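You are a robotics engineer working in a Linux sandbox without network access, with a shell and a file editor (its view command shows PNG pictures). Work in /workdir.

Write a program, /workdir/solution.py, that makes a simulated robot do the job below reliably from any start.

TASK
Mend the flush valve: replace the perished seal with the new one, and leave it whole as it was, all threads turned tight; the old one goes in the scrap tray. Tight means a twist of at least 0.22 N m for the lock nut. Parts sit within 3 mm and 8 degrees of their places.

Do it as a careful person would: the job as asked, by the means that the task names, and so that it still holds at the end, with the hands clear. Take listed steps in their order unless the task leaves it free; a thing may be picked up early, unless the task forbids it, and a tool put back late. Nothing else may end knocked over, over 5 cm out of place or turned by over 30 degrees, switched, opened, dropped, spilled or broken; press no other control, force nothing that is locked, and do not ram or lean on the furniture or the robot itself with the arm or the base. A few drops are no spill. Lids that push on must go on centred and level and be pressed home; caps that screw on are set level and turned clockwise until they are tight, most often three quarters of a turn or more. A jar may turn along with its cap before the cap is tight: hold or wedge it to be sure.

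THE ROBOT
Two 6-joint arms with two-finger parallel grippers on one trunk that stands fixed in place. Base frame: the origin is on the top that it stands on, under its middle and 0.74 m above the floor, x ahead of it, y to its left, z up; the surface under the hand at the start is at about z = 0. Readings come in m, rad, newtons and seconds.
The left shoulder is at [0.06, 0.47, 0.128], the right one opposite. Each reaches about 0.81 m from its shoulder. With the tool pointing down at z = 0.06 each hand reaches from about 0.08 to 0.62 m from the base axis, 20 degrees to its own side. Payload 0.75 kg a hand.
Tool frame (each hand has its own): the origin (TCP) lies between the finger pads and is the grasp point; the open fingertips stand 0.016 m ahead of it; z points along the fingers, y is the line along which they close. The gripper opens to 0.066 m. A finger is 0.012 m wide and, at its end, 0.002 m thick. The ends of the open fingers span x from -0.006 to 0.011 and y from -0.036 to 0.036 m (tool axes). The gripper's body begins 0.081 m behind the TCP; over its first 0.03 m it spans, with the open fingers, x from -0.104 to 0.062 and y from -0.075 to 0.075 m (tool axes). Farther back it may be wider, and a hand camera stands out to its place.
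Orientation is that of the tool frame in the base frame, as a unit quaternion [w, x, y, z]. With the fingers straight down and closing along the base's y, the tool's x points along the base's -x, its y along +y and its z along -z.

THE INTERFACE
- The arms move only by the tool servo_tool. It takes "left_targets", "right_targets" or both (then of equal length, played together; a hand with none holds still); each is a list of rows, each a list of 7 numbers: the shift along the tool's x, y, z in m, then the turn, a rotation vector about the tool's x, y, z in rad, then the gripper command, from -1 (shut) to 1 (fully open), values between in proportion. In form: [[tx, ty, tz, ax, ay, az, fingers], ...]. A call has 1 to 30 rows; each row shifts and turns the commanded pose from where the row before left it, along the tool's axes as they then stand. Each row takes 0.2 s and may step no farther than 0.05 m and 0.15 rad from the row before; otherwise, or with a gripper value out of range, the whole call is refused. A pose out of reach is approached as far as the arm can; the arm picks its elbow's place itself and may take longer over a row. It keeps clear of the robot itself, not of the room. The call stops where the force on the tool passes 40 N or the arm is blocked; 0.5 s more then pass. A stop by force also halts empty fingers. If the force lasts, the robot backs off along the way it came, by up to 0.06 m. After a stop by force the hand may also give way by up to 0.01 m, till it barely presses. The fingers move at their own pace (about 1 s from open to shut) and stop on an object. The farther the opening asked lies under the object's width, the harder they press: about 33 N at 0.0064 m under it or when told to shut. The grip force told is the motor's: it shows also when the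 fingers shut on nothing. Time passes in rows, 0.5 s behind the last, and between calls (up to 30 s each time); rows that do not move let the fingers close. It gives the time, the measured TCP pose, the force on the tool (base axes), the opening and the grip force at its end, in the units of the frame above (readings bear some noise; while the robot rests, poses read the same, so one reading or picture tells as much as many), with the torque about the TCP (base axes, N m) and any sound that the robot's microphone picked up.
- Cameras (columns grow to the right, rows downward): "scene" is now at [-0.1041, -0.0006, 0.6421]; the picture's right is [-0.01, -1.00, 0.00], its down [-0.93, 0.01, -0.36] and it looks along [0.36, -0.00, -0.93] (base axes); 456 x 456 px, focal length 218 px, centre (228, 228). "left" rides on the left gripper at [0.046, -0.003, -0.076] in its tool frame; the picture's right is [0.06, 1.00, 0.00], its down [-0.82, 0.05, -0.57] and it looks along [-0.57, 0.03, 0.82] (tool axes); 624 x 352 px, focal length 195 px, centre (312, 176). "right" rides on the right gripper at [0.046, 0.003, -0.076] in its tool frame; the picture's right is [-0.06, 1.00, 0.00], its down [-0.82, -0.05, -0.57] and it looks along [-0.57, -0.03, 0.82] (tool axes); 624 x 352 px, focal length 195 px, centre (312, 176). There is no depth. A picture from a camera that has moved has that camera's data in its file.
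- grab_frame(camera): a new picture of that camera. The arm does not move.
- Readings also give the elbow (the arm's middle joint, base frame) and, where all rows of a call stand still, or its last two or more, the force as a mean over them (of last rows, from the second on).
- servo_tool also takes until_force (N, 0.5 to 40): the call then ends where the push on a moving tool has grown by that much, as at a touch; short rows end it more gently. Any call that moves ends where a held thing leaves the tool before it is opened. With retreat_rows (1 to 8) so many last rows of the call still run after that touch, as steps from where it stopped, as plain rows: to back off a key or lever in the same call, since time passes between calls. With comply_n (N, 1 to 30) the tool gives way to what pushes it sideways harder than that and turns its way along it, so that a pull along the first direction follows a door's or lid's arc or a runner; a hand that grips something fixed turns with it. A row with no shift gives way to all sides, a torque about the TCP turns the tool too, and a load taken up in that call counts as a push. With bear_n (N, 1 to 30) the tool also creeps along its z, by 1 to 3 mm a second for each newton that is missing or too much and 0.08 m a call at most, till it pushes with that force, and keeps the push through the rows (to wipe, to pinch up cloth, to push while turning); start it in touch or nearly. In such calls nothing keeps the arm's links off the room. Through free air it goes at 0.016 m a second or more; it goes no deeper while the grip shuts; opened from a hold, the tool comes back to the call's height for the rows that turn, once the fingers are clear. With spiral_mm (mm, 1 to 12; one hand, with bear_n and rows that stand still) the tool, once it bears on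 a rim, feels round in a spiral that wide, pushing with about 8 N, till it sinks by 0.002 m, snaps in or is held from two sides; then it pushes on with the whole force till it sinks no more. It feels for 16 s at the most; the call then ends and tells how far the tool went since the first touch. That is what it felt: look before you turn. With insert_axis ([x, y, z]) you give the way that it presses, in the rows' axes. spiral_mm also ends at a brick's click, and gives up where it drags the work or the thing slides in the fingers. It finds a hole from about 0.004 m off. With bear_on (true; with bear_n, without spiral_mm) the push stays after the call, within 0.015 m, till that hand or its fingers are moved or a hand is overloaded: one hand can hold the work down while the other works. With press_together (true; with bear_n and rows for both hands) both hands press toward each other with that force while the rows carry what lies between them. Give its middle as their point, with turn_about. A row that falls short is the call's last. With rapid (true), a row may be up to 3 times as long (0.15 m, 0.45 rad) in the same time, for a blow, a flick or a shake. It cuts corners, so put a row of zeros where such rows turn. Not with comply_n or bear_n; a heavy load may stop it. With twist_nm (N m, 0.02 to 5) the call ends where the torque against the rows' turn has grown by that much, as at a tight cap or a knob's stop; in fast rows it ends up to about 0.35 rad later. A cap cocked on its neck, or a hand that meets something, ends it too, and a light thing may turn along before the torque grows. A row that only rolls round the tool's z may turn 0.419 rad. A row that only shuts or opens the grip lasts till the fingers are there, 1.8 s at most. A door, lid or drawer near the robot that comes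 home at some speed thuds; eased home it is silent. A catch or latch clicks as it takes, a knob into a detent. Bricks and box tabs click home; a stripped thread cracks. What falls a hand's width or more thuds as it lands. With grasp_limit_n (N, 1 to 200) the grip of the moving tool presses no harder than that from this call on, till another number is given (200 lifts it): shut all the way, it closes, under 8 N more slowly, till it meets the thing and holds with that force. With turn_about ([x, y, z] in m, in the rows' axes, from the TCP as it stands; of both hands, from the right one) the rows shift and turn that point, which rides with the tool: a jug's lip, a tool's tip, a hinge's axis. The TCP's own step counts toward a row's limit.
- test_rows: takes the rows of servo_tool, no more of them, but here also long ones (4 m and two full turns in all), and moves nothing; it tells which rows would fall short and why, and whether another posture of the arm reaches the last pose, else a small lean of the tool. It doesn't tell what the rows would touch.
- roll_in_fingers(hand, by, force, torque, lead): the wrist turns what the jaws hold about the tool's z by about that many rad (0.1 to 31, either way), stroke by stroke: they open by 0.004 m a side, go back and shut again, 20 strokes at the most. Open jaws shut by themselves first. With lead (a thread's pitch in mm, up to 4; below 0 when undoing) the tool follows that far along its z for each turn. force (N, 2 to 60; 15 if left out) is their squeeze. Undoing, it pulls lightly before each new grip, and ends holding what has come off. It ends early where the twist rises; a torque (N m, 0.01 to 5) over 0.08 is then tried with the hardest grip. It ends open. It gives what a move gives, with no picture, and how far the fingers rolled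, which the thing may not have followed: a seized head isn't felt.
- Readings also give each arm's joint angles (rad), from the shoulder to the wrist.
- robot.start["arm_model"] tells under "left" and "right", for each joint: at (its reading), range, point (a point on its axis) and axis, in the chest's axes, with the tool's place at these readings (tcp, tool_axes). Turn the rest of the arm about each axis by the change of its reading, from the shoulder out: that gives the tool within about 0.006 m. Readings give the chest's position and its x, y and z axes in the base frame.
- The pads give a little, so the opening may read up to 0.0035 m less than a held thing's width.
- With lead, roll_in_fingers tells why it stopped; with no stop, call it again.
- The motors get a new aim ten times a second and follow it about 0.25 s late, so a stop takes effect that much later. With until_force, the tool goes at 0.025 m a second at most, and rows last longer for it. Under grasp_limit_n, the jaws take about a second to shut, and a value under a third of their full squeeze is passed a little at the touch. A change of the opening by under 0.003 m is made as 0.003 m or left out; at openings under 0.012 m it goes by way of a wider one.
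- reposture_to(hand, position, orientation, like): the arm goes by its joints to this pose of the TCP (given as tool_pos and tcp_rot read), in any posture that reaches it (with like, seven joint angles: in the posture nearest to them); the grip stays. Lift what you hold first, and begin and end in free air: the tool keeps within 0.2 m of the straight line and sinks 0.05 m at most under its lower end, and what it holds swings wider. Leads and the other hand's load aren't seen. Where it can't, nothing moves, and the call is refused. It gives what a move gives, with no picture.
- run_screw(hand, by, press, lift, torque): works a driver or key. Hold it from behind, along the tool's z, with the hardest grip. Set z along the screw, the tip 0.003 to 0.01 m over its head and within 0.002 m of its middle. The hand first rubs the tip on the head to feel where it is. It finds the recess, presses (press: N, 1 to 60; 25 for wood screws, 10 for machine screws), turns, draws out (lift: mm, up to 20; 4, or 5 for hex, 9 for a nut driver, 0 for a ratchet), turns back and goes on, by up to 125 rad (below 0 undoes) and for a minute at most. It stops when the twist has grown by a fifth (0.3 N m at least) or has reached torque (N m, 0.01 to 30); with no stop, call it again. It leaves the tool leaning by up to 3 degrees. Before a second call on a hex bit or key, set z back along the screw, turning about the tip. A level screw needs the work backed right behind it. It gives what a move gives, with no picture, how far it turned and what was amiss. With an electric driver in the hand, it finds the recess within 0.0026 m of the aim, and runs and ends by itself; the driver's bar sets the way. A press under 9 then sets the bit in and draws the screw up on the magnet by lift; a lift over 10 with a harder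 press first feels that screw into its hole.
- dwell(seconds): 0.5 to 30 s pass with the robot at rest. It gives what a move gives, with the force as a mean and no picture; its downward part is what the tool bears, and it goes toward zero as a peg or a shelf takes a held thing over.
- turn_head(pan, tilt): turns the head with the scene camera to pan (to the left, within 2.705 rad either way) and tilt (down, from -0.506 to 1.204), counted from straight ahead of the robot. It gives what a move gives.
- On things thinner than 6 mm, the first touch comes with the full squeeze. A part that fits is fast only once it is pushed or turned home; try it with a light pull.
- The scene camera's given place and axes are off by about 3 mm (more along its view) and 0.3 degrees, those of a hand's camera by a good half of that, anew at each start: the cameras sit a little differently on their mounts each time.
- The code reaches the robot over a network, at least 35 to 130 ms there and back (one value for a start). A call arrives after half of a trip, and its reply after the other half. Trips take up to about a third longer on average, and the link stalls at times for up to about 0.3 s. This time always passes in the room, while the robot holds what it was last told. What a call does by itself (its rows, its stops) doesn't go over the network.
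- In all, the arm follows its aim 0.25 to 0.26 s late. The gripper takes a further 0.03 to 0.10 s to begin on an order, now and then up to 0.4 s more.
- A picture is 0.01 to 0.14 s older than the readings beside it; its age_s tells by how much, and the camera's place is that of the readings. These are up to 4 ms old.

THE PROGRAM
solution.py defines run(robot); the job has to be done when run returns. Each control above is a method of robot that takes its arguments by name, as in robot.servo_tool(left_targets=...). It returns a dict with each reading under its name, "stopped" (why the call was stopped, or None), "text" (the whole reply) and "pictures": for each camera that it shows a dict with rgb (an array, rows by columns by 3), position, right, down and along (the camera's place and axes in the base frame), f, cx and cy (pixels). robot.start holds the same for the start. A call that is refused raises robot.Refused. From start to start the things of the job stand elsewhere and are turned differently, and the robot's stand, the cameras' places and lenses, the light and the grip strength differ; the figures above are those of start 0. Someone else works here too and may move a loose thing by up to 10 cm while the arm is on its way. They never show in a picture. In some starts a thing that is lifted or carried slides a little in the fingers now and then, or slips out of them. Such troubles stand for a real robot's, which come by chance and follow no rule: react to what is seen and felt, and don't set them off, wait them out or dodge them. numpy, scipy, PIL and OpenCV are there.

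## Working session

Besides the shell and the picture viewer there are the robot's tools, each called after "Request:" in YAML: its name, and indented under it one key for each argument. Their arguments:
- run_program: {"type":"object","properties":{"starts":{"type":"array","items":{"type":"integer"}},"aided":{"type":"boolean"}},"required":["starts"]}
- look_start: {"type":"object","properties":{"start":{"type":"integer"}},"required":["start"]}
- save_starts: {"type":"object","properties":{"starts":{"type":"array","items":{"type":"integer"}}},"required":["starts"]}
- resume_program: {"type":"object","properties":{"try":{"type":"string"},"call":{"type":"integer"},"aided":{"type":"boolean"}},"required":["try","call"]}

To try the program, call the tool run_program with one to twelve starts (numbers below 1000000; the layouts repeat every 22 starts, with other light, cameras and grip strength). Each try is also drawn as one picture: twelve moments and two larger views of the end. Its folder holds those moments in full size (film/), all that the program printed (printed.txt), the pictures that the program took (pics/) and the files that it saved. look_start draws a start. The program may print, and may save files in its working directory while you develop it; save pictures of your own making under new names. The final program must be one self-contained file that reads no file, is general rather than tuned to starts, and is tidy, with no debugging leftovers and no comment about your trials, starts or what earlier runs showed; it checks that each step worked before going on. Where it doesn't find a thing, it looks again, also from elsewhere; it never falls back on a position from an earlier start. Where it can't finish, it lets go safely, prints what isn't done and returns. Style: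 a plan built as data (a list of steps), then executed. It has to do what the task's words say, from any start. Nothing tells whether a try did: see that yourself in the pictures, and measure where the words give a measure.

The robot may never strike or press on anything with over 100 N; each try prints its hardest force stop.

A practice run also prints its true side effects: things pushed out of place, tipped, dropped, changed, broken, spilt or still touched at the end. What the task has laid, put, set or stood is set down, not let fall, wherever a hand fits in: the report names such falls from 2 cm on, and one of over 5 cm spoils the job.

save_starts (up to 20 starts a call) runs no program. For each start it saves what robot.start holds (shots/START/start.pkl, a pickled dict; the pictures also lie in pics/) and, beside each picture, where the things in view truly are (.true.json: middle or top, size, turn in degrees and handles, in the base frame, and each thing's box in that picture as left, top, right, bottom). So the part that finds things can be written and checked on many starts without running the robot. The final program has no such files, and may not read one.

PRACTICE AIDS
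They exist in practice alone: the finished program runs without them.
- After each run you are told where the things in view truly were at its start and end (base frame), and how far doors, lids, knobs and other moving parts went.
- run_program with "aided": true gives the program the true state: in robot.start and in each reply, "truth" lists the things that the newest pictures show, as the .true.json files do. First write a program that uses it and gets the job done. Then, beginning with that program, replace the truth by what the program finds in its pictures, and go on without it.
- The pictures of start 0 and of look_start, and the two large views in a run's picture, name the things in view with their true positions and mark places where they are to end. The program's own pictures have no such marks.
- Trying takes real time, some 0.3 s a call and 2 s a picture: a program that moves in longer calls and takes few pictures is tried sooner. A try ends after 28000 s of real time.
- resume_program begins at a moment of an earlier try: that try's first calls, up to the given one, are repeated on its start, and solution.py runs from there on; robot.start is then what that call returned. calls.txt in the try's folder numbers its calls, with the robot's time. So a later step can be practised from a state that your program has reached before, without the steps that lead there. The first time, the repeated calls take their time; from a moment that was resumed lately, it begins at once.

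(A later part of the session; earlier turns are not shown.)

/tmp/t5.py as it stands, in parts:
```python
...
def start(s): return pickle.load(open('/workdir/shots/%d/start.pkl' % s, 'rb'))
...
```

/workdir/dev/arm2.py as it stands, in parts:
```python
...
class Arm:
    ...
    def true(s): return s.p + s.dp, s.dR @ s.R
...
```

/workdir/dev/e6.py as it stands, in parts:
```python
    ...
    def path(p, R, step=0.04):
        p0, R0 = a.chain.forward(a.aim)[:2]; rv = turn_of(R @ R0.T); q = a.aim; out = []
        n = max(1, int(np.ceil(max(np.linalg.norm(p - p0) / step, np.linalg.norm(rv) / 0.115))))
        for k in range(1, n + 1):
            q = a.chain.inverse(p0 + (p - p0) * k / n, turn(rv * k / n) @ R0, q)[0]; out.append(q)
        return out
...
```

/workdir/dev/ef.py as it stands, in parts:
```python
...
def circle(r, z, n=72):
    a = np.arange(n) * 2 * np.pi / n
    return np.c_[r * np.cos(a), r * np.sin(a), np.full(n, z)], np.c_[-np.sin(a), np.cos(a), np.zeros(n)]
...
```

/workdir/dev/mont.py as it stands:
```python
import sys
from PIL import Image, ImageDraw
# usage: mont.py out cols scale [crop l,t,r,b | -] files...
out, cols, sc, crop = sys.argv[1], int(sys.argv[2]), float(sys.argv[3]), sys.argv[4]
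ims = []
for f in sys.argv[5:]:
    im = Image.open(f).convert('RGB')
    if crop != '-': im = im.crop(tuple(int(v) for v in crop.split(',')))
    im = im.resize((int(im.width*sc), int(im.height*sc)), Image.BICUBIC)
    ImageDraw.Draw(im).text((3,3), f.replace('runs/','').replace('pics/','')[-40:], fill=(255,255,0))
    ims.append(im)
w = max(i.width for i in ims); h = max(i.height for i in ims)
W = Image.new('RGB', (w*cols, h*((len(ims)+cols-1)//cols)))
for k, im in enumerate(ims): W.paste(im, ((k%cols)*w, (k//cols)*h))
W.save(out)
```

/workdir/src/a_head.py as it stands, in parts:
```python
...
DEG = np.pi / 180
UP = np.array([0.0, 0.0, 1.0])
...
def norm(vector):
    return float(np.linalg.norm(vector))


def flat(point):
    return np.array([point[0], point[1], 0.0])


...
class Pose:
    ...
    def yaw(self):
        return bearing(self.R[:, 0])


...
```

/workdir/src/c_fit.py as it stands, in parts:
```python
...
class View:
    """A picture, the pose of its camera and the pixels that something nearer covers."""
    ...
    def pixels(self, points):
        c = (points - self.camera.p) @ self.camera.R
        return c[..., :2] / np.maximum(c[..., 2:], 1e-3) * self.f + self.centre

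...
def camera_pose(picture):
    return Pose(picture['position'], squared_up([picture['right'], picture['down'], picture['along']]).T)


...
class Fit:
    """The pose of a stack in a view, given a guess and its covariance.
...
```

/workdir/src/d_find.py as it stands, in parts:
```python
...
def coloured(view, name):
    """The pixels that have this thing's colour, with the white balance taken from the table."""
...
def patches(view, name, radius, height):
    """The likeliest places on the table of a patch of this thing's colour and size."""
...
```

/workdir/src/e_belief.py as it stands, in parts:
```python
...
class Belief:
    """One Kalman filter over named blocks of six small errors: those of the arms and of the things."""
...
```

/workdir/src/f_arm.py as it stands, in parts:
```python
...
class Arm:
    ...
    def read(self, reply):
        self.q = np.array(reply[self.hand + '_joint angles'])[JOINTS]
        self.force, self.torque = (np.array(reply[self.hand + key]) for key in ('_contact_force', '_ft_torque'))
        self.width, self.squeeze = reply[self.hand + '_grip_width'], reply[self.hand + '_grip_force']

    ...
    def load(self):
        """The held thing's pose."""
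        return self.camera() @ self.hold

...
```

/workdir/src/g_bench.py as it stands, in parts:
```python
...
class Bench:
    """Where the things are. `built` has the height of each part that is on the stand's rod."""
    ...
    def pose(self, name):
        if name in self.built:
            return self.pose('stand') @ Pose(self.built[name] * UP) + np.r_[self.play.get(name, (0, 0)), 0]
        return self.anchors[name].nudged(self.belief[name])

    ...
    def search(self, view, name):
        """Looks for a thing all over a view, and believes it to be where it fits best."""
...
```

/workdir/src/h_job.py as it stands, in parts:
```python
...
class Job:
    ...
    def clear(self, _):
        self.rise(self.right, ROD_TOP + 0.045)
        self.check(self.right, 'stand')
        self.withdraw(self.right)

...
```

View /tmp/a.png

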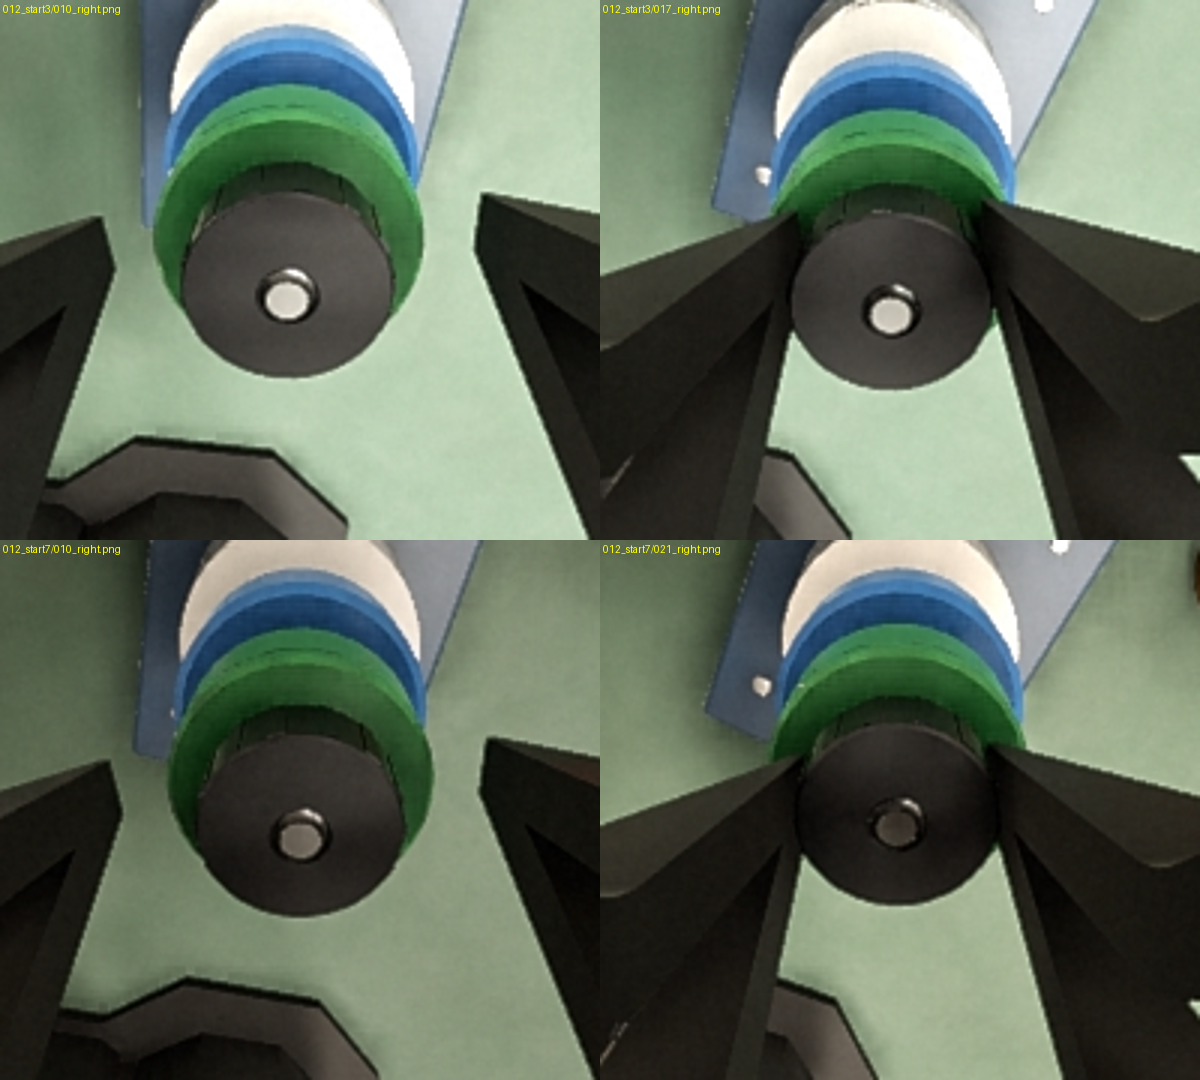

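```bash
cd /workdir; grep -n "roll_in\|grasp_limit" dev/*.py | cut -c1-200; for r in 009_start3 010_start3; do echo == $r; head -30 runs/$r/printed.txt | cut -c1-220; done
```

```text
dev/e5.py:58:    a.grip(-1, grasp_limit_n=12); a.tell('gripped', V); e = a.shot('gripped seal'); print(brief(e, NAMES['seal'], ST))
== 009_start3
mount [ 0.0439  0.0039 -0.0759] 0.9791666666666666
fix dp [ 5.7  4.1 -2.1] dR [-1.01 -3.74  3.63] in 0.92 tcp [  4.3   3.3 226.8]
  settle [ 2.5  0.9 -0.8] [-0.2  0.1  0. ]
at nut dp [ 5.8  2.8 -3.3] dR [-0.98 -3.71  4.09] in 0.95 tcp [ -0.1  -1.2 189.8]
  settle [-0.1 -1.2 -1.2] [ 0.6 -2.2  0.4] [-0.5  1.6  0.4] [ 0.6 -1.1 -0.2]
gripped t=9 tcp [ -0.3  -1.7 190.7] F [ 0.7  3.9 -0.2] T [ 0.03  0.42 -0.02] w 0.0305 gf 32.5 []
  settle [-0.3 -2.3 -0.8] [-0.5 -0.8  0.5]
turned 0.92 rise 0.4 F [ -0.8  -6.  -16. ] w 0.03 z 192.6 k nut [  86 -151  181] y58 t0 | stand [  86 -151   94] y89 t0
  settle [ 1.4  1.4 -0.1] [ 0.5  0.9 -0.7]
turned 1.85 rise 0.1 F [  1.7   0.2 -15.4] w 0.03 z 192.4 k nut [  86 -151  182] y30 t0 | stand [  86 -151   94] y89 t0
  settle [-1.4 -2.1 -1.6] [ 0.  -0.4  0.5]
turned 2.77 rise 0.3 F [ -1.4  -3.1 -16.8] w 0.03 z 195.3 k nut [  86 -152  184] y2 t0 | stand [  86 -151   94] y89 t0
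  settle [1.6 1.9 0.5] [ 1.   1.7 -1.1]
turned 3.69 rise 1.1 F [  0.8  -3.4 -17.3] w 0.03 z 195.8 k nut [  88 -153  186] y-29 t1 | stand [  88 -152   95] y90 t1
  settle [-0.5  0.4 -1. ] [-0.5 -2.   0.6]
turned 4.62 rise 1.1 F [  1.4  -5.6 -18.8] w 0.03 z 199.2 k nut [  89 -153  186] y-60 t1 | stand [  89 -152   95] y89 t1
  settle [ 2.6 -0.7  2.5] [0.2 2.8 0.5]
turned 5.54 rise 1.2 F [  1.6  -2.8 -15.6] w 0.03 z 199.3 k nut [  90 -151  189] y-89 t2 | stand [  92 -148   96] y95 t2
  settle [ 0.6  3.4 -3.1] [ 0.8  1.  -2.5]
turned 6.46 rise 1.0 F [  1.4   4.  -15.8] w 0.03 z 200.1 k nut [  88 -150  190] y89 t2 | stand [  90 -148   96] y97 t2
  settle [ 0.6 -2.2  1.2] [ 0.3 -0.4  1.4]
turned 7.39 rise 5.5 F [-0.1  0.5 -3.5] w 0.03 z 208.3 k nut [  89 -148  196] y-150 t4 | stand [  91 -145   94] y97 t0
lifted t=92 tcp [ -1.8  -3.5 223.3] F [ 0.5 -2.3 -5.1] T [ 0.06 -0.02  0.06] w 0.03 gf 33.7 []
k nut [  84 -151  210] y-150 t4 |  head [  91 -145  163] y94 t0 | float [  90 -143  126] y96 t0 |  cage [  91 -145   74] y97 t0 | stand [  91 -145   94] y97 t0
k nut [ 250 -304   24] y-2 t4
down t=101 tcp [-0.3  2.3 18.9] F [-1.7 -3.7 18.3] T [-0.26  0.05  0.06] w 0.03 gf 32.7 []
k nut [ 249 -304    7] y-2 t0
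k nut [ 249 -304    7] y-2 t0
above head dp [-0.5 -0.6 -3.8] dR [-0.59 -3.72 -2.67] in 0.81 tcp [ -7.4  -0.8 234.2]
  settle [-1.8  1.9  0.4] [ 1.8 -2.  -1.6] [-2.4  2.9  1.6] [ 0.5 -2.4 -0.6]
== 010_start3
Traceback (most recent call last):
  File "solution.py", line 317, in run
    q = q0 + rng.uniform(-.025, .025, 6); play([q + d / 1e3 for d in (16, -14, 12, -9, 6, -3, 0)], 'C')
                                          ~~~~^^^^^^^^^^^^^^^^^^^^^^^^^^^^^^^^^^^^^^^^^^^^^^^^^^^^^^^^^
  File "solution.py", line 303, in play
    r = a.play(aims, [1.0] * len(aims)); REC.append(dict(tag=tag, aims=np.array(aims), q=a.q.copy(), qr=np.array(r['right_joint angles'])[JOINTS], t=r['time_s'], F=a.F, T=a.T, p=a.p, R=a.R))
  File "solution.py", line 225, in play
    r = s.read(s.robot.servo_tool(**{s.hand + '_targets': rows[i:i + 30]}, **kw))
               ~~~~~~~~~~~~~~~~~~^^^^^^^^^^^^^^^^^^^^^^^^^^^^^^^^^^^^^^^^^^^^^^^
Refused: row 1 steps farther than a row can; nothing moved
```

```bash
cd /workdir; cat > dev/ts.py <<'EOF'
# scene search on the saved starts
import pickle, glob, json, sys, os, time
for f in sorted(glob.glob('/workdir/src/[a-g]*.py')): exec(open(f).read())
np.set_printoptions(precision=1, suppress=True, linewidth=220)
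ALL = []
_f = Fit.__init__
def f2(s, *a): _f(s, *a); ALL.append(s)
Fit.__init__ = f2
for s in [int(x) for x in sys.argv[1].split(',')] if len(sys.argv) > 1 else sorted(int(x) for x in os.listdir('/workdir/shots') if x.isdigit()):
    st = pickle.load(open('/workdir/shots/%d/start.pkl' % s, 'rb')); p = st['pictures']['scene']; v = View(p, camera_pose(p))
    T = {t['name']: t for t in json.load(open('/workdir/shots/%d/pics/000_scene.true.json' % s))['things']}
    b = Bench(Belief()); out = []
    for name, tn in (('stand', 'flush valve stand'), ('new seal', 'new seal'), ('tray', 'scrap tray')):
        ALL.clear(); ok = b.search(v, name); t = T.get(tn)
        if t is None: out.append('%s hidden %s' % (name, ok)); continue
        c = np.array(t.get('centre', t.get('top')))
        if not ok: out.append('%s FAIL %.2f' % (name, max([f.overall for f in ALL] + [0]))); continue
        P = b.pose(name); dy = (P.yaw() / DEG - t['yaw'] + (90 if name == 'stand' else 0) + 90) % 180 - 90
        near = [f for f in ALL if norm(flat(f.pose.p - P.p)) < .02]; same = lambda f: abs(np.sin(f.pose.yaw() - P.yaw())) < .5
        a, o = max([f for f in near if same(f)], key=lambda f: f.sharpness), max([f for f in near if not same(f)] or [None], key=lambda f: f.sharpness if f else 0)
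        out.append('%s e%s ov%.2f sh%.2f' % (name, (P.p - c)[:2] * 1e3, a.overall, a.sharpness) + (' z%.0f' % (P.p[2] * 1e3) if name == 'new seal' else ' dy%.0f other %s' % (dy, o and '%.2f %.2f' % (o.overall, o.sharpness))))
    print(s, *out, sep=' | ')
EOF
export OMP_NUM_THREADS=1 OPENBLAS_NUM_THREADS=1; time python3 dev/ts.py
```

```text
0 | stand e[ 0.7 -0.4] ov0.97 sh0.75 dy-0 other 0.84 0.64 | new seal e[10.6 -1.5] ov1.00 sh0.85 z0 | tray e[-3.5  1.3] ov1.00 sh0.99 dy-0 other 0.48 0.25
1 | stand hidden True | new seal e[3.5 4.9] ov1.00 sh0.95 z0 | tray e[-5.3  4.6] ov1.00 sh1.00 dy0 other 0.69 0.50
2 | stand e[ 0.3 -7.7] ov0.97 sh0.82 dy-0 other 0.87 0.70 | new seal e[-0.7 -5.9] ov1.00 sh0.92 z24 | tray e[-2.3 -6.8] ov1.00 sh0.99 dy0 other 0.50 0.41
3 | stand hidden True | new seal e[-1.4 -1.3] ov1.00 sh0.91 z24 | tray e[-3.  -1.3] ov1.00 sh1.00 dy1 other 0.49 0.32
4 | stand hidden True | new seal e[1.1 0.9] ov1.00 sh0.96 z24 | tray e[0.2 2.2] ov1.00 sh1.00 dy0 other 0.52 0.46
5 | stand hidden True | new seal e[ 3.4 -5.1] ov1.00 sh0.94 z24 | tray e[ 1.6 -5.7] ov1.00 sh1.00 dy1 other 0.48 0.41
6 | stand hidden True | new seal e[-0.5  1. ] ov1.00 sh0.96 z24 | tray e[-2.7  0.9] ov1.00 sh1.00 dy0 other 0.62 0.47
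7 | stand e[-2.1 -2.5] ov0.96 sh0.74 dy-0 other 0.84 0.64 | new seal e[-4.3 -0.6] ov1.00 sh0.83 z24 | tray e[-6.7 -0.8] ov1.00 sh0.96 dy0 other 0.57 0.41
8 | stand e[-2.1 -2.9] ov0.97 sh0.78 dy0 other 0.66 0.45 | new seal e[ 7.2 -2.5] ov0.99 sh0.90 z0 | tray e[-6.1 -0.5] ov1.00 sh1.00 dy0 other 0.55 0.44
9 | stand e[-2.7  0.6] ov0.98 sh0.79 dy0 other None | new seal e[-3.5  1.7] ov0.99 sh0.90 z24 | tray e[-5.7  0.8] ov0.98 sh0.97 dy-0 other 0.57 0.36
10 | stand e[5.9 2.2] ov0.98 sh0.78 dy0 other 0.74 0.47 | new seal e[10.6  5.2] ov1.00 sh0.90 z0 | tray e[-2.   1.9] ov1.00 sh0.99 dy-0 other 0.45 0.43
11 | stand hidden True | new seal e[ 8.5 -1.3] ov1.00 sh0.92 z0 | tray e[-0.5 -5.6] ov1.00 sh0.99 dy1 other 0.63 0.49
12 | stand e[3.8 0.6] ov0.98 sh0.71 dy0 other 0.59 0.39 | new seal e[9.9 4.3] ov1.00 sh0.87 z0 | tray e[-3.4 -4.3] ov1.00 sh0.98 dy0 other 0.41 0.25
13 | stand e[ 1.8 -3. ] ov0.98 sh0.77 dy0 other 0.67 0.45 | new seal e[ 9.6 -2.1] ov1.00 sh0.85 z0 | tray e[-4.  -2.4] ov1.00 sh0.99 dy0 other 0.49 0.41
14 | stand hidden True | new seal e[ 7.9 -0.4] ov1.00 sh0.85 z0 | tray e[-3.1 -2.3] ov1.00 sh0.97 dy-0 other 0.56 0.32
15 | stand hidden True | new seal e[2.3 2.2] ov1.00 sh0.88 z24 | tray e[-0.1  3.1] ov1.00 sh0.98 dy0 other 0.51 0.45
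16 | stand hidden True | new seal e[ 8.2 -3.5] ov1.00 sh0.83 z0 | tray e[-3.6 -3.4] ov1.00 sh0.99 dy0 other 0.73 0.45
17 | stand e[ 1.9 -1.5] ov0.98 sh0.76 dy-0 other 0.68 0.44 | new seal e[0.1 0.6] ov1.00 sh0.82 z24 | tray e[-1.7 -0.9] ov1.00 sh0.96 dy-0 other 0.58 0.36
18 | stand hidden True | new seal e[ 5.8 -2.3] ov1.00 sh0.94 z24 | tray e[2.  1.3] ov1.00 sh1.00 dy0 other 0.45 0.39
19 | stand e[ 6.7 -1. ] ov0.99 sh0.82 dy-0 other 0.70 0.49 | new seal e[11.9  0.4] ov1.00 sh0.93 z0 | tray e[ 1.9 -0.3] ov1.00 sh1.00 dy-1 other 0.79 0.53
20 | stand e[ 4.6 -2. ] ov0.97 sh0.79 dy0 other 0.62 0.42 | new seal e[ 1.7 -0.4] ov0.98 sh0.89 z24 | tray e[-2.3 -4.6] ov1.00 sh0.97 dy2 other 0.47 0.24
21 | stand e[ 3.8 -2.6] ov0.97 sh0.82 dy-0 other 0.69 0.49 | new seal e[ 4.2 -0.5] ov1.00 sh0.94 z24 | tray e[1.3 1.1] ov1.00 sh0.99 dy0 other 0.55 0.45
22 | stand e[-1.1 -1.8] ov0.95 sh0.74 dy0 other 0.82 0.62 | new seal e[ 8.3 -2. ] ov1.00 sh0.86 z0 | tray e[-5.1  0.7] ov1.00 sh0.99 dy-0 other 0.59 0.44
23 | stand hidden True | new seal e[2.4 3.3] ov1.00 sh0.94 z24 | tray e[0.7 2.8] ov1.00 sh1.00 dy0 other 0.69 0.51
24 | stand hidden True | new seal e[-1.4  4.4] ov1.00 sh0.75 z24 | tray e[-4.2  3.4] ov1.00 sh0.93 dy1 other 0.38 0.21
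25 | stand e[-4.3  0.5] ov0.98 sh0.85 dy-0 other 0.68 0.50 | new seal e[4.6 2.2] ov1.00 sh0.95 z0 | tray e[-6.9  1.1] ov1.00 sh1.00 dy0 other 0.56 0.48
26 | stand e[-3.2 -2.9] ov0.97 sh0.70 dy0 other 0.66 0.39 | new seal e[-4.1 -2.8] ov1.00 sh0.81 z24 | tray e[-6.2 -3.9] ov1.00 sh0.96 dy-1 other 0.48 0.43
27 | stand hidden True | new seal e[ 4.6 -3.6] ov0.97 sh0.90 z24 | tray e[ 1.4 -6.7] ov1.00 sh1.00 dy1 other 0.52 0.31
28 | stand e[-1.2  1.5] ov0.97 sh0.70 dy1 other 0.85 0.59 | new seal e[5.2 4. ] ov1.00 sh0.78 z0 | tray e[-7.1  1.6] ov1.00 sh0.95 dy0 other 0.49 0.33
29 | stand e[-2.3  2.4] ov0.98 sh0.86 dy0 other 0.81 0.66 | new seal e[-1.7  4.1] ov1.00 sh0.96 z24 | tray e[-4.2  5.4] ov0.99 sh0.99 dy0 other 0.45 0.31
30 | stand hidden False | new seal e[11.1 -5.5] ov1.00 sh0.87 z0 | tray e[-0.2 -4. ] ov1.00 sh0.99 dy-0 other 0.51 0.46
31 | stand hidden True | new seal e[13.3  1.7] ov1.00 sh0.90 z0 | tray e[-0.1  3.5] ov1.00 sh0.99 dy0 other 0.65 0.48
32 | stand e[ 3. -1.] ov0.99 sh0.84 dy-0 other 0.71 0.48 | new seal e[0.3 0.4] ov0.98 sh0.90 z24 | tray e[-1.4  0.8] ov1.00 sh1.00 dy-0 other 0.49 0.46
33 | stand hidden True | new seal e[1.6 3.3] ov1.00 sh0.85 z24 | tray e[-0.3  2.8] ov1.00 sh1.00 dy0 other 0.63 0.47
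34 | stand e[ 7.1 -1.2] ov0.99 sh0.79 dy-0 other 0.71 0.49 | new seal e[ 0.8 -0.1] ov1.00 sh0.95 z24 | tray e[-0.2 -1.9] ov1.00 sh1.00 dy1 other 0.71 0.48
35 | stand e[-1.8 -3.4] ov0.99 sh0.82 dy0 other 0.68 0.47 | new seal e[-5.3 -1. ] ov1.00 sh0.88 z24 | tray e[-7.9 -2.3] ov1.00 sh0.99 dy0 other 0.55 0.41
36 | stand hidden False | new seal e[ 6.8 -2.9] ov1.00 sh0.87 z0 | tray e[-2.1 -3.9] ov1.00 sh1.00 dy0 other 0.56 0.34
37 | stand hidden False | new seal e[16.1 -0.6] ov1.00 sh0.85 z0 | tray e[2.7 1. ] ov1.00 sh0.99 dy0 other 0.47 0.27
38 | stand hidden True | new seal e[13.1 -2.3] ov1.00 sh0.90 z0 | tray e[ 1.5 -1.7] ov1.00 sh0.97 dy-1 other 0.45 0.37
39 | stand e[1.4 2.3] ov0.98 sh0.83 dy0 other 0.72 0.48 | new seal e[7.6 5.3] ov1.00 sh0.92 z0 | tray e[-3.7  2.4] ov1.00 sh0.99 dy-0 other 0.50 0.36
real	0m26.059s
user	0m24.663s
sys	0m1.244s
```

```bash
cd /workdir; ls runs/012_start12/pics | grep scene; ls runs/012_start0/pics | grep scene; python3 dev/mont.py /tmp/a.png 3 2.5 180,170,360,320 shots/30/pics/000_scene.png shots/36/pics/000_scene.png shots/37/pics/000_scene.png runs/012_start0/pics/001_scene.png $(ls runs/012_start12/pics/*scene.png | tail -n +3 | head -2)
```

```text
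000_scene.json
000_scene.png
004_scene.json
004_scene.png
247_scene.json
247_scene.png
249_scene.json
249_scene.png
251_scene.json
251_scene.png
000_scene.json
000_scene.png
002_scene.json
002_scene.png
203_scene.json
203_scene.png
205_scene.json
205_scene.png
207_scene.json
207_scene.pngTraceback (most recent call last):
  File "/workdir/dev/mont.py", line 7, in <module>
    im = Image.open(f).convert('RGB')
         ~~~~~~~~~~^^^
    fp = builtins.open(filename, "rb")
FileNotFoundError: [Errno 2] No such file or directory: 'runs/012_start0/pics/001_scene.png'
```

View /tmp/a.png

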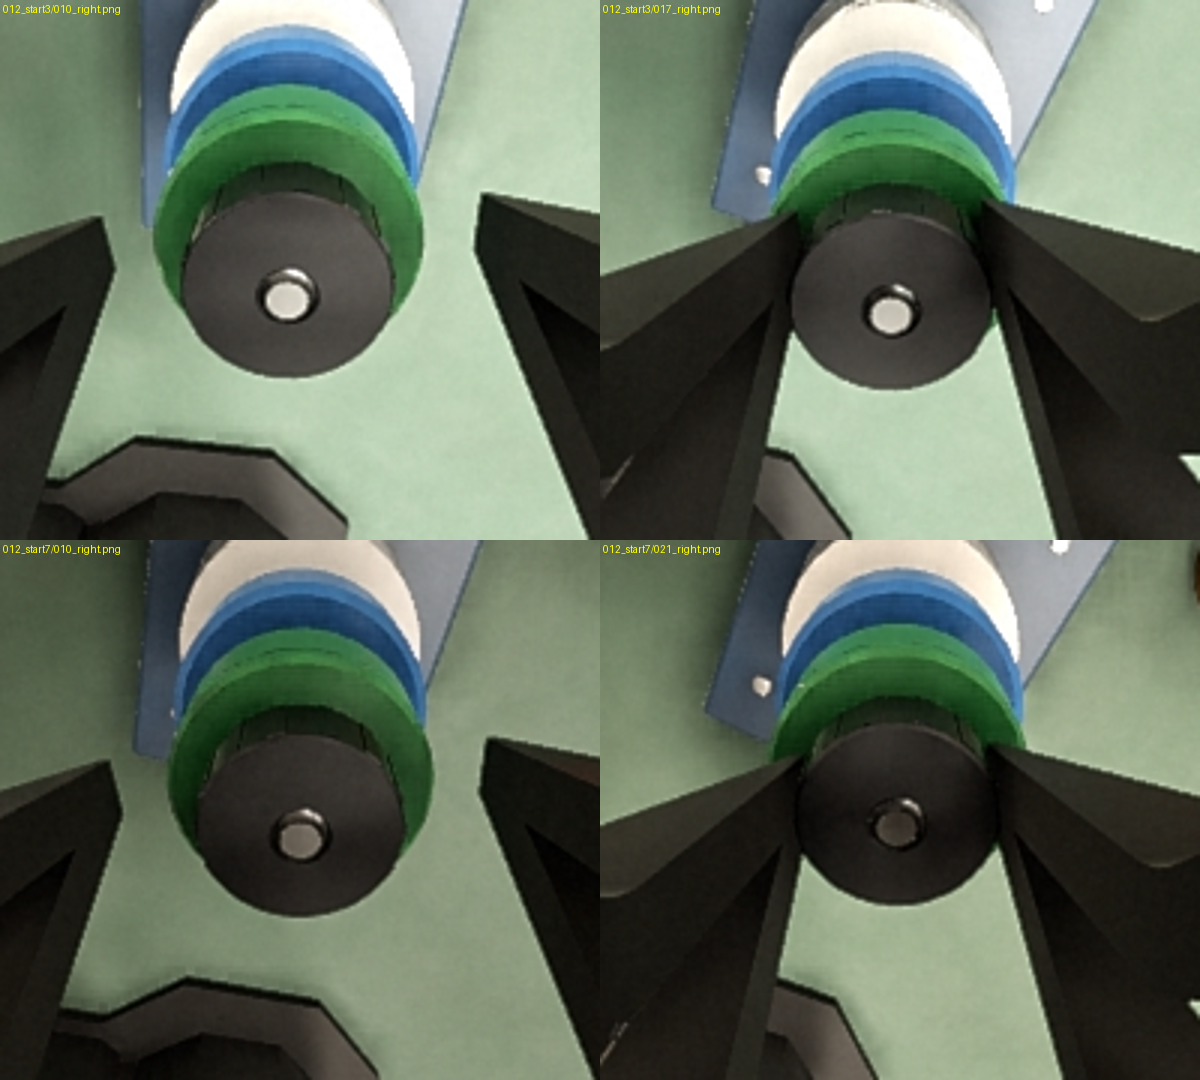

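```bash
cd /workdir; cat > dev/tp.py <<'EOF'
import pickle, glob, json, sys, os, time
for f in sorted(glob.glob('/workdir/src/[a-g]*.py')): exec(open(f).read())
np.set_printoptions(precision=1, suppress=True, linewidth=220)
ims = []
for f in ['shots/30/pics/000_scene', 'shots/36/pics/000_scene', 'shots/37/pics/000_scene', 'runs/012_start0/pics/004_scene', 'runs/012_start12/pics/203_scene']:
    p = json.load(open(f + '.json')); p['rgb'] = cv2.imread(f + '.png')[..., ::-1].copy()
    if 'f' not in p: print(p.keys())
    v = View(p, camera_pose(p)); m = coloured(v, 'stand'); im = p['rgb'].copy(); im2 = im.copy(); im2[m] = (255, 0, 255)
    P = patches(v, 'stand', .06, .014); print(f, np.array(P) * 1e3)
    for q in P: cv2.circle(im2, tuple(v.pixels(q + .014 * UP).round().astype(int)), 2, (255, 255, 0), -1)
    ims.append(np.vstack([cv2.resize(i[200:310, 220:330], None, fx=2.4, fy=2.4, interpolation=cv2.INTER_CUBIC) for i in (im, im2)]))
cv2.imwrite('/tmp/a.png', np.hstack(ims)[..., ::-1])
EOF
python3 dev/tp.py
```

```text
shots/30/pics/000_scene [[  10. -176.    0.]]
shots/36/pics/000_scene [[  10. -176.    0.]]
shots/37/pics/000_scene [[  14. -168.    0.]]Traceback (most recent call last):
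  File "/workdir/dev/tp.py", line 6, in <module>
    p = json.load(open(f + '.json')); p['rgb'] = cv2.imread(f + '.png')[..., ::-1].copy()
                  ~~~~^^^^^^^^^^^^^
FileNotFoundError: [Errno 2] No such file or directory: 'runs/012_start0/pics/004_scene.json'
```

View /tmp/a.png

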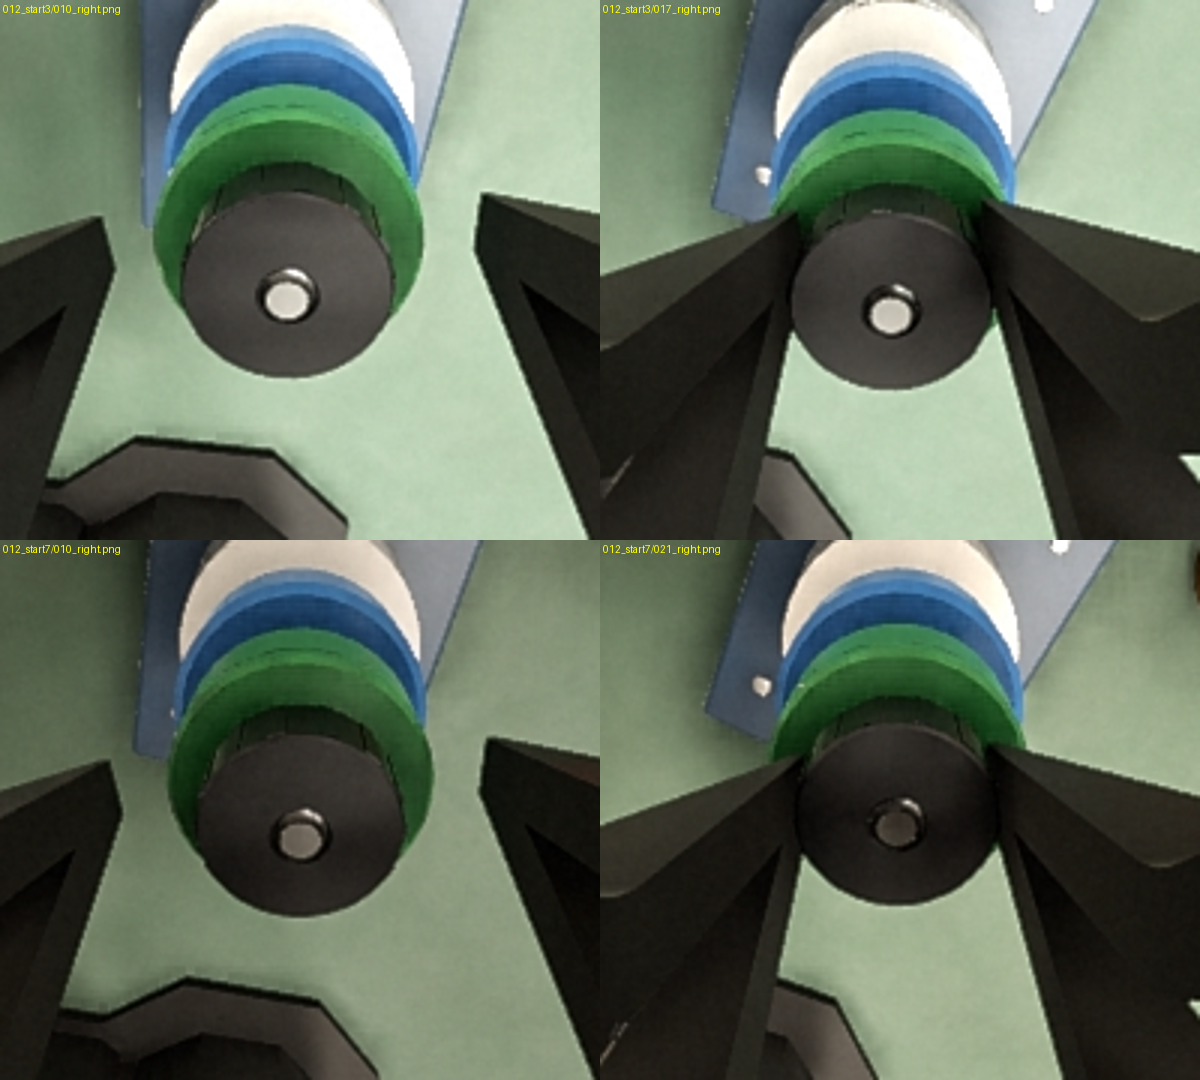

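```bash
cd /workdir; sed -i "s#012_start0/pics/004_scene#012_start0/pics/002_scene#; s#012_start12/pics/203_scene#012_start12/pics/247_scene#" dev/tp.py; python3 dev/tp.py
```

```text
shots/30/pics/000_scene [[  10. -176.    0.]]
shots/36/pics/000_scene [[  10. -176.    0.]]
shots/37/pics/000_scene [[  14. -168.    0.]]
runs/012_start0/pics/002_scene [[  10. -172.    0.]]
runs/012_start12/pics/247_scene [[ 130. -140.    0.]]
```

View /tmp/a.png

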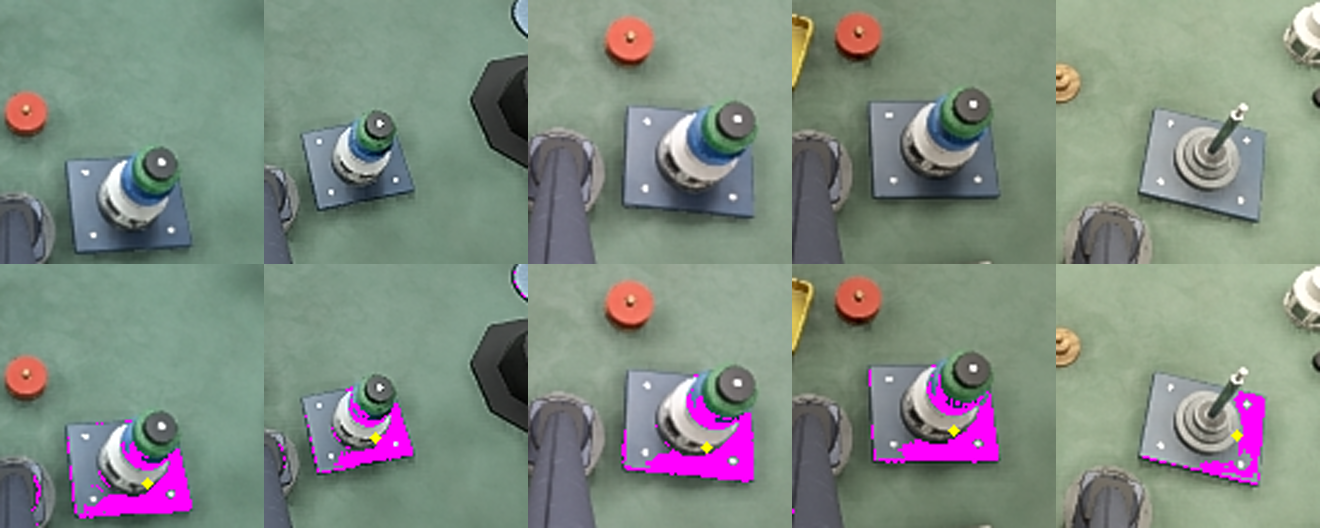

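```bash
cd /workdir; cat > dev/rec.py <<'EOF'
# recorded runs: frames with camera data and truth
import pickle, glob, json, sys, os, time, zlib
for f in sorted(glob.glob('/workdir/src/[a-y]*.py')): exec(open(f).read())
np.set_printoptions(precision=2, suppress=True, linewidth=220)
TN = {'nut': 'lock nut', 'head': 'valve head', 'float': 'half-flush float', 'cage': 'valve cage', 'tube': 'lift tube', 'old seal': 'perished seal', 'new seal': 'new seal', 'stand': 'flush valve stand', 'tray': 'scrap tray'}
def frames(run):
    d = pickle.load(open('/workdir/runs/%s/rec.pkl' % run, 'rb'))
    files = [f for f in sorted(glob.glob('/workdir/runs/%s/pics/*.png' % run)) if not os.path.basename(f).startswith('000')]
    grabs = [(i + 1, kw['camera'], r) for i, (n, kw, r) in enumerate(d['log']) if n == 'grab_frame']
    out = {}
    for (call, cam, r), f in zip(grabs, files):
        assert cam in f, (call, cam, f)
        out[call] = dict(cam=cam, file=f, pic=r['pictures'][cam], truth={t['name']: t for t in r.get('truth') or [] if 'centre' in t}, reply=r)
    return out
def picture(fr): return dict(fr['pic'], rgb=cv2.imread(fr['file'])[..., ::-1].copy())
def balanced(view):
    rgb = view.rgb.astype(np.float32) / 255
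    hue, saturation, value = cv2.split(cv2.cvtColor(rgb, cv2.COLOR_RGB2HSV))
    table = (abs(hue - 118) < 45) & (abs(saturation - 0.2) < 0.1) & (value > 0.25)
    scale = (0.87, 1.0, 0.835) / np.median(rgb[table], axis=0)
    return cv2.cvtColor((rgb * scale).astype(np.float32), cv2.COLOR_RGB2HSV)
if __name__ == '__main__' and sys.argv[1:] == ['hsv']:
    for f, pts in (('shots/30/pics/000_scene', [(257, 278), (258, 285)]), ('shots/37/pics/000_scene', [(270, 258), (266, 265)]), ('runs/012_start12/pics/247_scene', [(268, 258), (262, 268), (280, 252)])):
        p = json.load(open(f + '.json')); p['rgb'] = cv2.imread(f + '.png')[..., ::-1].copy(); h = balanced(View(p, camera_pose(p)))
        print(f, [h[v, u] for u, v in pts])
    for run in ('012_start7', '012_start10', '012_start12'):
        F = frames(run); L = open('runs/%s/printed.txt' % run).read().split('\n')
        for l in L:
            if 'gauge' in l and 'nut' not in l and 'LENIENT' not in l:
                c = int(l[1:].split()[0]); p = picture(F[c]); v = View(p, camera_pose(p)); h = balanced(v); print(run, l[:90], F[c]['file'][-13:])
EOF
python3 dev/rec.py hsv
```

```text
shots/30/pics/000_scene [array([227.88,   0.09,   1.11], dtype=float32), array([226.76,   0.1 ,   1.03], dtype=float32)]
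shots/37/pics/000_scene [array([218.59,   0.09,   1.09], dtype=float32), array([218.42,   0.09,   1.12], dtype=float32)]
runs/012_start12/pics/247_scene [array([209.7 ,   0.08,   1.06], dtype=float32), array([206.33,   0.09,   1.11], dtype=float32), array([192.23,   0.06,   0.98], dtype=float32)]
012_start7 [207 -1s]   gauge new seal True ov0.70 sh0.61 su31 n105 z 56.3 -> 56.1 T(36 -150 56 y81 t0 241_right.png
012_start7 [233 -1s]   gauge tube False ov0.86 sh0.55 su0 n162 z 61.0 -> 61.0 T(36 -150 61 y24 t0) 269_right.png
012_start7 [260 -1s]   gauge cage False ov0.76 sh0.61 su1 n183 z 35.0 -> 35.0 T(36 -150 34 y27 t0) 298_right.png
012_start7 [281 -1s]   gauge float True ov0.76 sh0.52 su1 n125 z 114.8 -> 114.6 T(36 -151 114 y27 t0) 321_right.png
012_start7 [304 -1s]   gauge head True ov0.98 sh0.72 su1 n101 z 153.7 -> 153.0 T(36 -151 153 y28 t0) 345_right.png
012_start10 [212 -1s]   gauge new seal True ov0.65 sh0.58 su98 n105 z 56.1 -> 56.1 T(136 -150 56 y86 t 244_right.png
012_start10 [241 -1s]   gauge tube False ov0.81 sh0.49 su0 n159 z 61.4 -> 61.4 T(136 -151 61 y88 t0) 276_right.png
012_start10 [266 -1s]   gauge cage True ov0.71 sh0.46 su1 n181 z 34.2 -> 34.5 T(136 -150 34 y92 t0) 303_right.png
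012_start10 [287 -1s]   gauge float True ov0.75 sh0.50 su0 n125 z 114.4 -> 113.8 T(136 -149 114 y93 t0 325_right.png
012_start10 [313 -1s]   gauge head True ov0.93 sh0.61 su1 n101 z 153.4 -> 153.5 T(135 -150 153 y93 t0) 352_right.png
012_start12 [234 -1s]   gauge new seal True ov0.64 sh0.57 su13 n105 z 55.9 -> 56.2 T(136 -100 56 y144  268_right.png
012_start12 [264 -1s]   gauge tube True ov0.86 sh0.48 su4 n162 z 61.2 -> 59.4 T(136 -100 61 y-29 t0) 300_right.png
012_start12 [285 -1s]   gauge cage True ov0.70 sh0.50 su0 n182 z 34.4 -> 34.2 T(135 -101 34 y30 t0) 323_right.png
012_start12 [310 -1s]   gauge float True ov0.74 sh0.49 su4 n126 z 114.6 -> 114.0 T(136 -100 114 y90 t0 349_right.png
012_start12 [336 -1s]   gauge head True ov0.91 sh0.67 su11 n101 z 152.6 -> 152.8 T(135 -99 153 y91 t0) 376_right.png
```

```bash
cd /workdir; python3 dev/mont.py /tmp/a.png 3 1.6 172,20,452,260 runs/012_start7/pics/{241,269,298,321,345}_right.png runs/012_start10/pics/276_right.png
```

```text
(no output)
```

View /tmp/a.png

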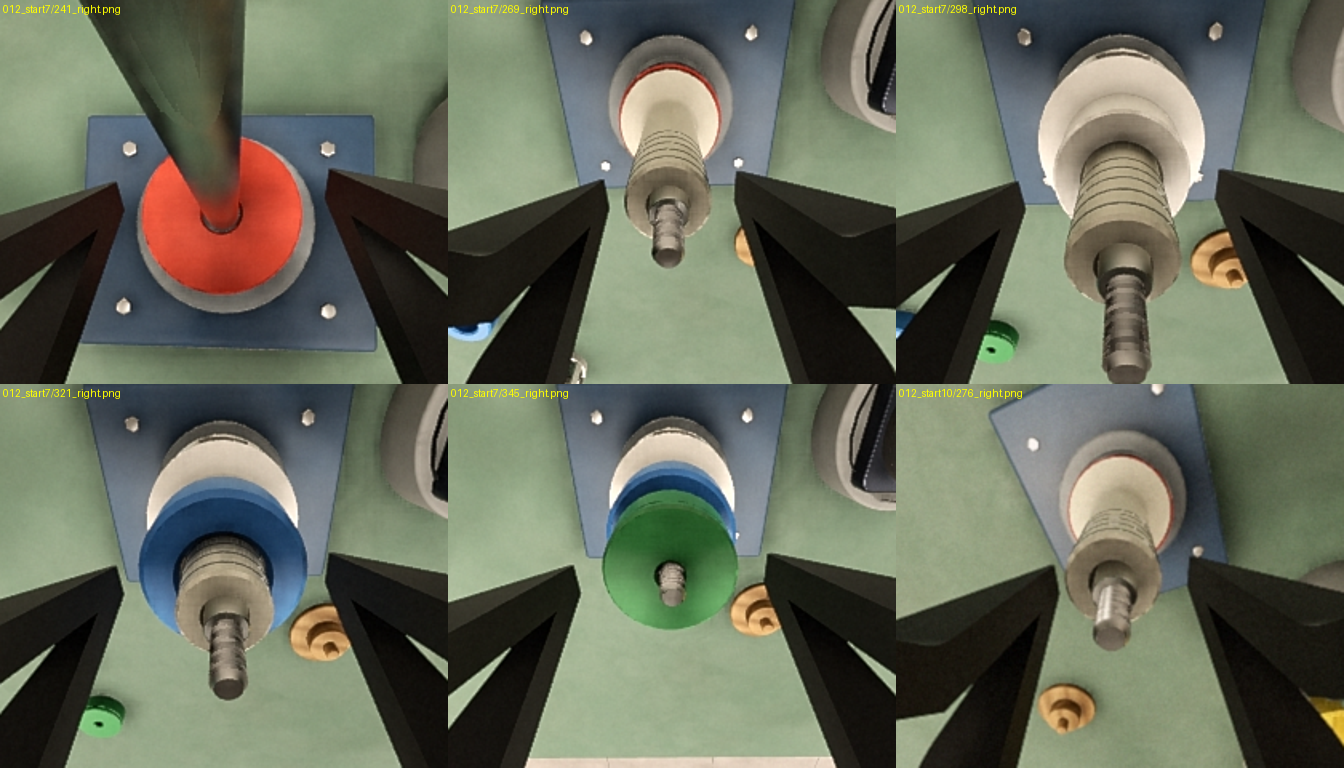

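```bash
cd /workdir; for s in 10 12; do echo == $s; cut -c1-150 runs/012_start$s/printed.txt | awk '/STEP 14/{f=1} f&&/load nut/{g=1} g{print; n++} n>17{exit}'; done; echo; cut -c1-170 runs/012_start20/printed.txt | tail -8
```

```text
== 10
[326 -1s]   load nut ov0.99 sh0.70 su1 n67 grip [ 0.2  0.2 19.1] [-0.2 -0.3] [ 144.3 -192.8  196.7] y-0 t1.3 T(143 -194 196 y-95 t1)
[326 -1s]   sight stand True ov0.95 sh0.64 su1 n285 moved [-0.  -0.1  0.6] [ 136.5 -148.1    0.1] y0 t0.2 T(135 -150 0 y90 t0)
[327 417s]   move [ 136.6 -148.9  219.2] miss [3.4 0.7 0.4] F [ 0.6 -5.5 -3.2] foot 200.5
[328 418s]   move [ 136.5 -148.8  211.2] miss [ 1.2 -0.6  0.5] F [2.7 6.9 2.9] foot 192.6
[330 420s]   move [ 136.5 -148.8  211.2] miss [-0.4 -0.  -0.1] F [ 0.6  0.3 -1.6] foot 192.0
[330 420s]   settle 2 calls [ 1.2 -0.5  0.5] -> [-0.4  0.  -0.1] lean [ 1.  -0.2 -0. ]
[331 421s]   move* [ 136.5 -148.8  201.2] miss [-0.  -0.1 -1.5] F [ 0.6 -0.1  3. ] foot 180.6
[331 421s] STEP 15 screw_on nut real 1731 offsets [ -9.    3.6   2.3  18.3   1.1 -76.1] flex [ 0.  -0.1 -1.4 -2.5  8.2 -0. ] mount [ 0.4  0.1 -0.1  0.
[332 422s]   move* [ 136.5 -148.9  197.2] miss [ 0.2 -0.2  1.7] F [1.5 4.4 7.1] foot 179.8
[335 -1s]   sight stand True ov0.94 sh0.63 su2 n455 moved [ 0.2 -0.3 -0.6] [ 136.7 -148.3    0. ] y-0 t0.2 T(135 -150 0 y90 t0)
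[335 -1s]   gauge nut True ov0.97 sh0.55 su0 n88 z 180.6 -> 180.6 T(135 -150 180 y-95 t0)
[338 429s]   move [ 136.9 -148.8  198.6] miss [-0.4 -0.9 -0.4] F [-1.1 -6.1 -3.3] 
[340 430s]   settle 5 calls [-0.5 -1.3 -1.5] -> [-0.1 -0.1 -0.4] lean [ 2.3  0.3 -1.5]
[341 432s]   take nut w 0.0302 gf 24.2 F [ 0.5  0.6 -0.2] T [ 1. -3.  4.]
[342 432s]   move* [ 136.5 -149.3  195.7] miss [0.  0.1 2.6] F [0.6 2.4 9.4] foot 180.7
[343 436s]   roll 5.794 {'twist_nm': 0.2} got 5.783 F [2.1 3.5 5.5] T [-24. -30.  16.] w 0.03
[346 -1s]   sight stand True ov0.96 sh0.65 su0 n454 moved [-0.   0.1 -0.1] [ 136.7 -148.2   -0. ] y-0 t0.1 T(135 -150 0 y90 t0)
[346 -1s]   gauge nut True ov0.98 sh0.55 su0 n88 z 179.4 -> 179.3 T(135 -150 179 y-67 t0)
== 12
[347 -1s]   load nut ov0.98 sh0.81 su1 n66 grip [-0.3 -0.1 17.8] [0.8 0.1] [ 137.4 -139.   196. ] y-1 t0.9 T(140 -140 196 y-103 t0)
[347 -1s]   sight stand True ov0.93 sh0.64 su1 n289 moved [-0.4  0.2  0.1] [132.6 -98.    0.2] y-0 t0.2 T(135 -100 0 y90 t0)
[348 453s]   move [133.1 -98.6 218.1] miss [ 2.4 -0.6 -0.4] F [-0.4 -7.4 -3.2] foot 199.8
[349 454s]   move [133.  -98.5 210.1] miss [-0.6  1.4  0.5] F [0.2 1.6 3. ] foot 192.7
[350 455s]   move [133.  -98.6 210.1] miss [-0.7  0.8 -1.6] F [0.2 6.2 0.1] foot 190.6
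[351 455s]   move [133.  -98.6 210.1] miss [-0.2 -0.9 -0.9] F [ 0.6  2.4 -2.9] foot 191.4
[354 458s]   settle 5 calls [-0.5  1.5  0.5] -> [-0.1 -0.4 -0.9] lean [-4.8  0.9 -1. ]
[355 459s]   move* [133.  -98.4 200.1] miss [-0.   0.2  4.6] F [ 1.2  2.7 11.3] foot 186.8
[356 461s]   move* [134.  -98.7 200.1] miss [ 1.  -0.6  5.8] F [-1.1  2.6 11.5] foot 188.0
[357 462s]   move* [131.5 -97.8 200. ] miss [-0.   0.1  5.5] F [1.5 3.2 9.8] foot 187.7
[358 464s]   move* [ 132.6 -100.   200. ] miss [ 0.2 -0.3  2.2] F [-1.2  2.1  2.8] foot 184.4
[358 464s] STEP 15 screw_on nut real 1919 offsets [-2.5  2.2  6.2  2.3 16.4 16.3] flex [ 0.   0.3 -1.5 -5.8  9.  -0. ] mount [ 0.4 -0.1 -0.  -0.2 -0.4
[359 465s]   move* [ 132.8 -100.3  199.7] miss [ 0.5  0.6 -0.4] F [1.9 8.  2. ] foot 181.5
[362 -1s]   sight stand True ov0.96 sh0.58 su12 n449 moved [ 0.5  0.7 -1.1] [133.  -97.4   0.1] y-1 t0.2 T(135 -100 0 y90 t0)
[362 -1s]   gauge nut True ov0.95 sh0.60 su7 n87 z 184.4 -> 182.9 T(135 -100 180 y-102 t0)
[363 470s]   move [133.6 -97.8 201. ] miss [ 0.2 -1.   0.7] F [-2.6 -7.4 -3.3] 
[367 473s]   settle 5 calls [-0.3 -3.  -1. ] -> [-0.2  0.2  1.1] lean [ 3.9 -2.8  5.1]
[368 475s]   take nut w 0.0301 gf 27.0 F [ 0.2 -3.6  0. ] T [8. 0. 3.]

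[138 -1s]   sight stand True ov0.94 sh0.71 su6 n535 moved [0.3 0.6 0.5] [142.6 -93.7  -0.2] y7 t0.1 T(137 -96 0 y95 t0)
[139 189s]   move [142.3 -94.4 149.6] miss [-0.7 -1.  -0.6] F [0.8 0.2 3.4] 
[140 -1s]   sight stand True ov0.92 sh0.71 su3 n526 moved [0.5 0.1 0.2] [142.8 -93.6  -0.2] y7 t0.2 T(137 -96 0 y95 t0)
[141 190s]   settle 1 calls [-0.9 -1.  -0.7] -> [-0.4 -0.5 -1.1] lean [ 4.9 -7.8  9.7]
[142 191s]   take tube w 0.0253 gf 28.7 F [-0.4  2.4  0.4] T [-11.   5.   2.]
[143 192s] TROUBLE the tube slipped out of the fingers
Not done: take_off tube - the tube slipped out of the fingers
[143 192s] END real 871
```

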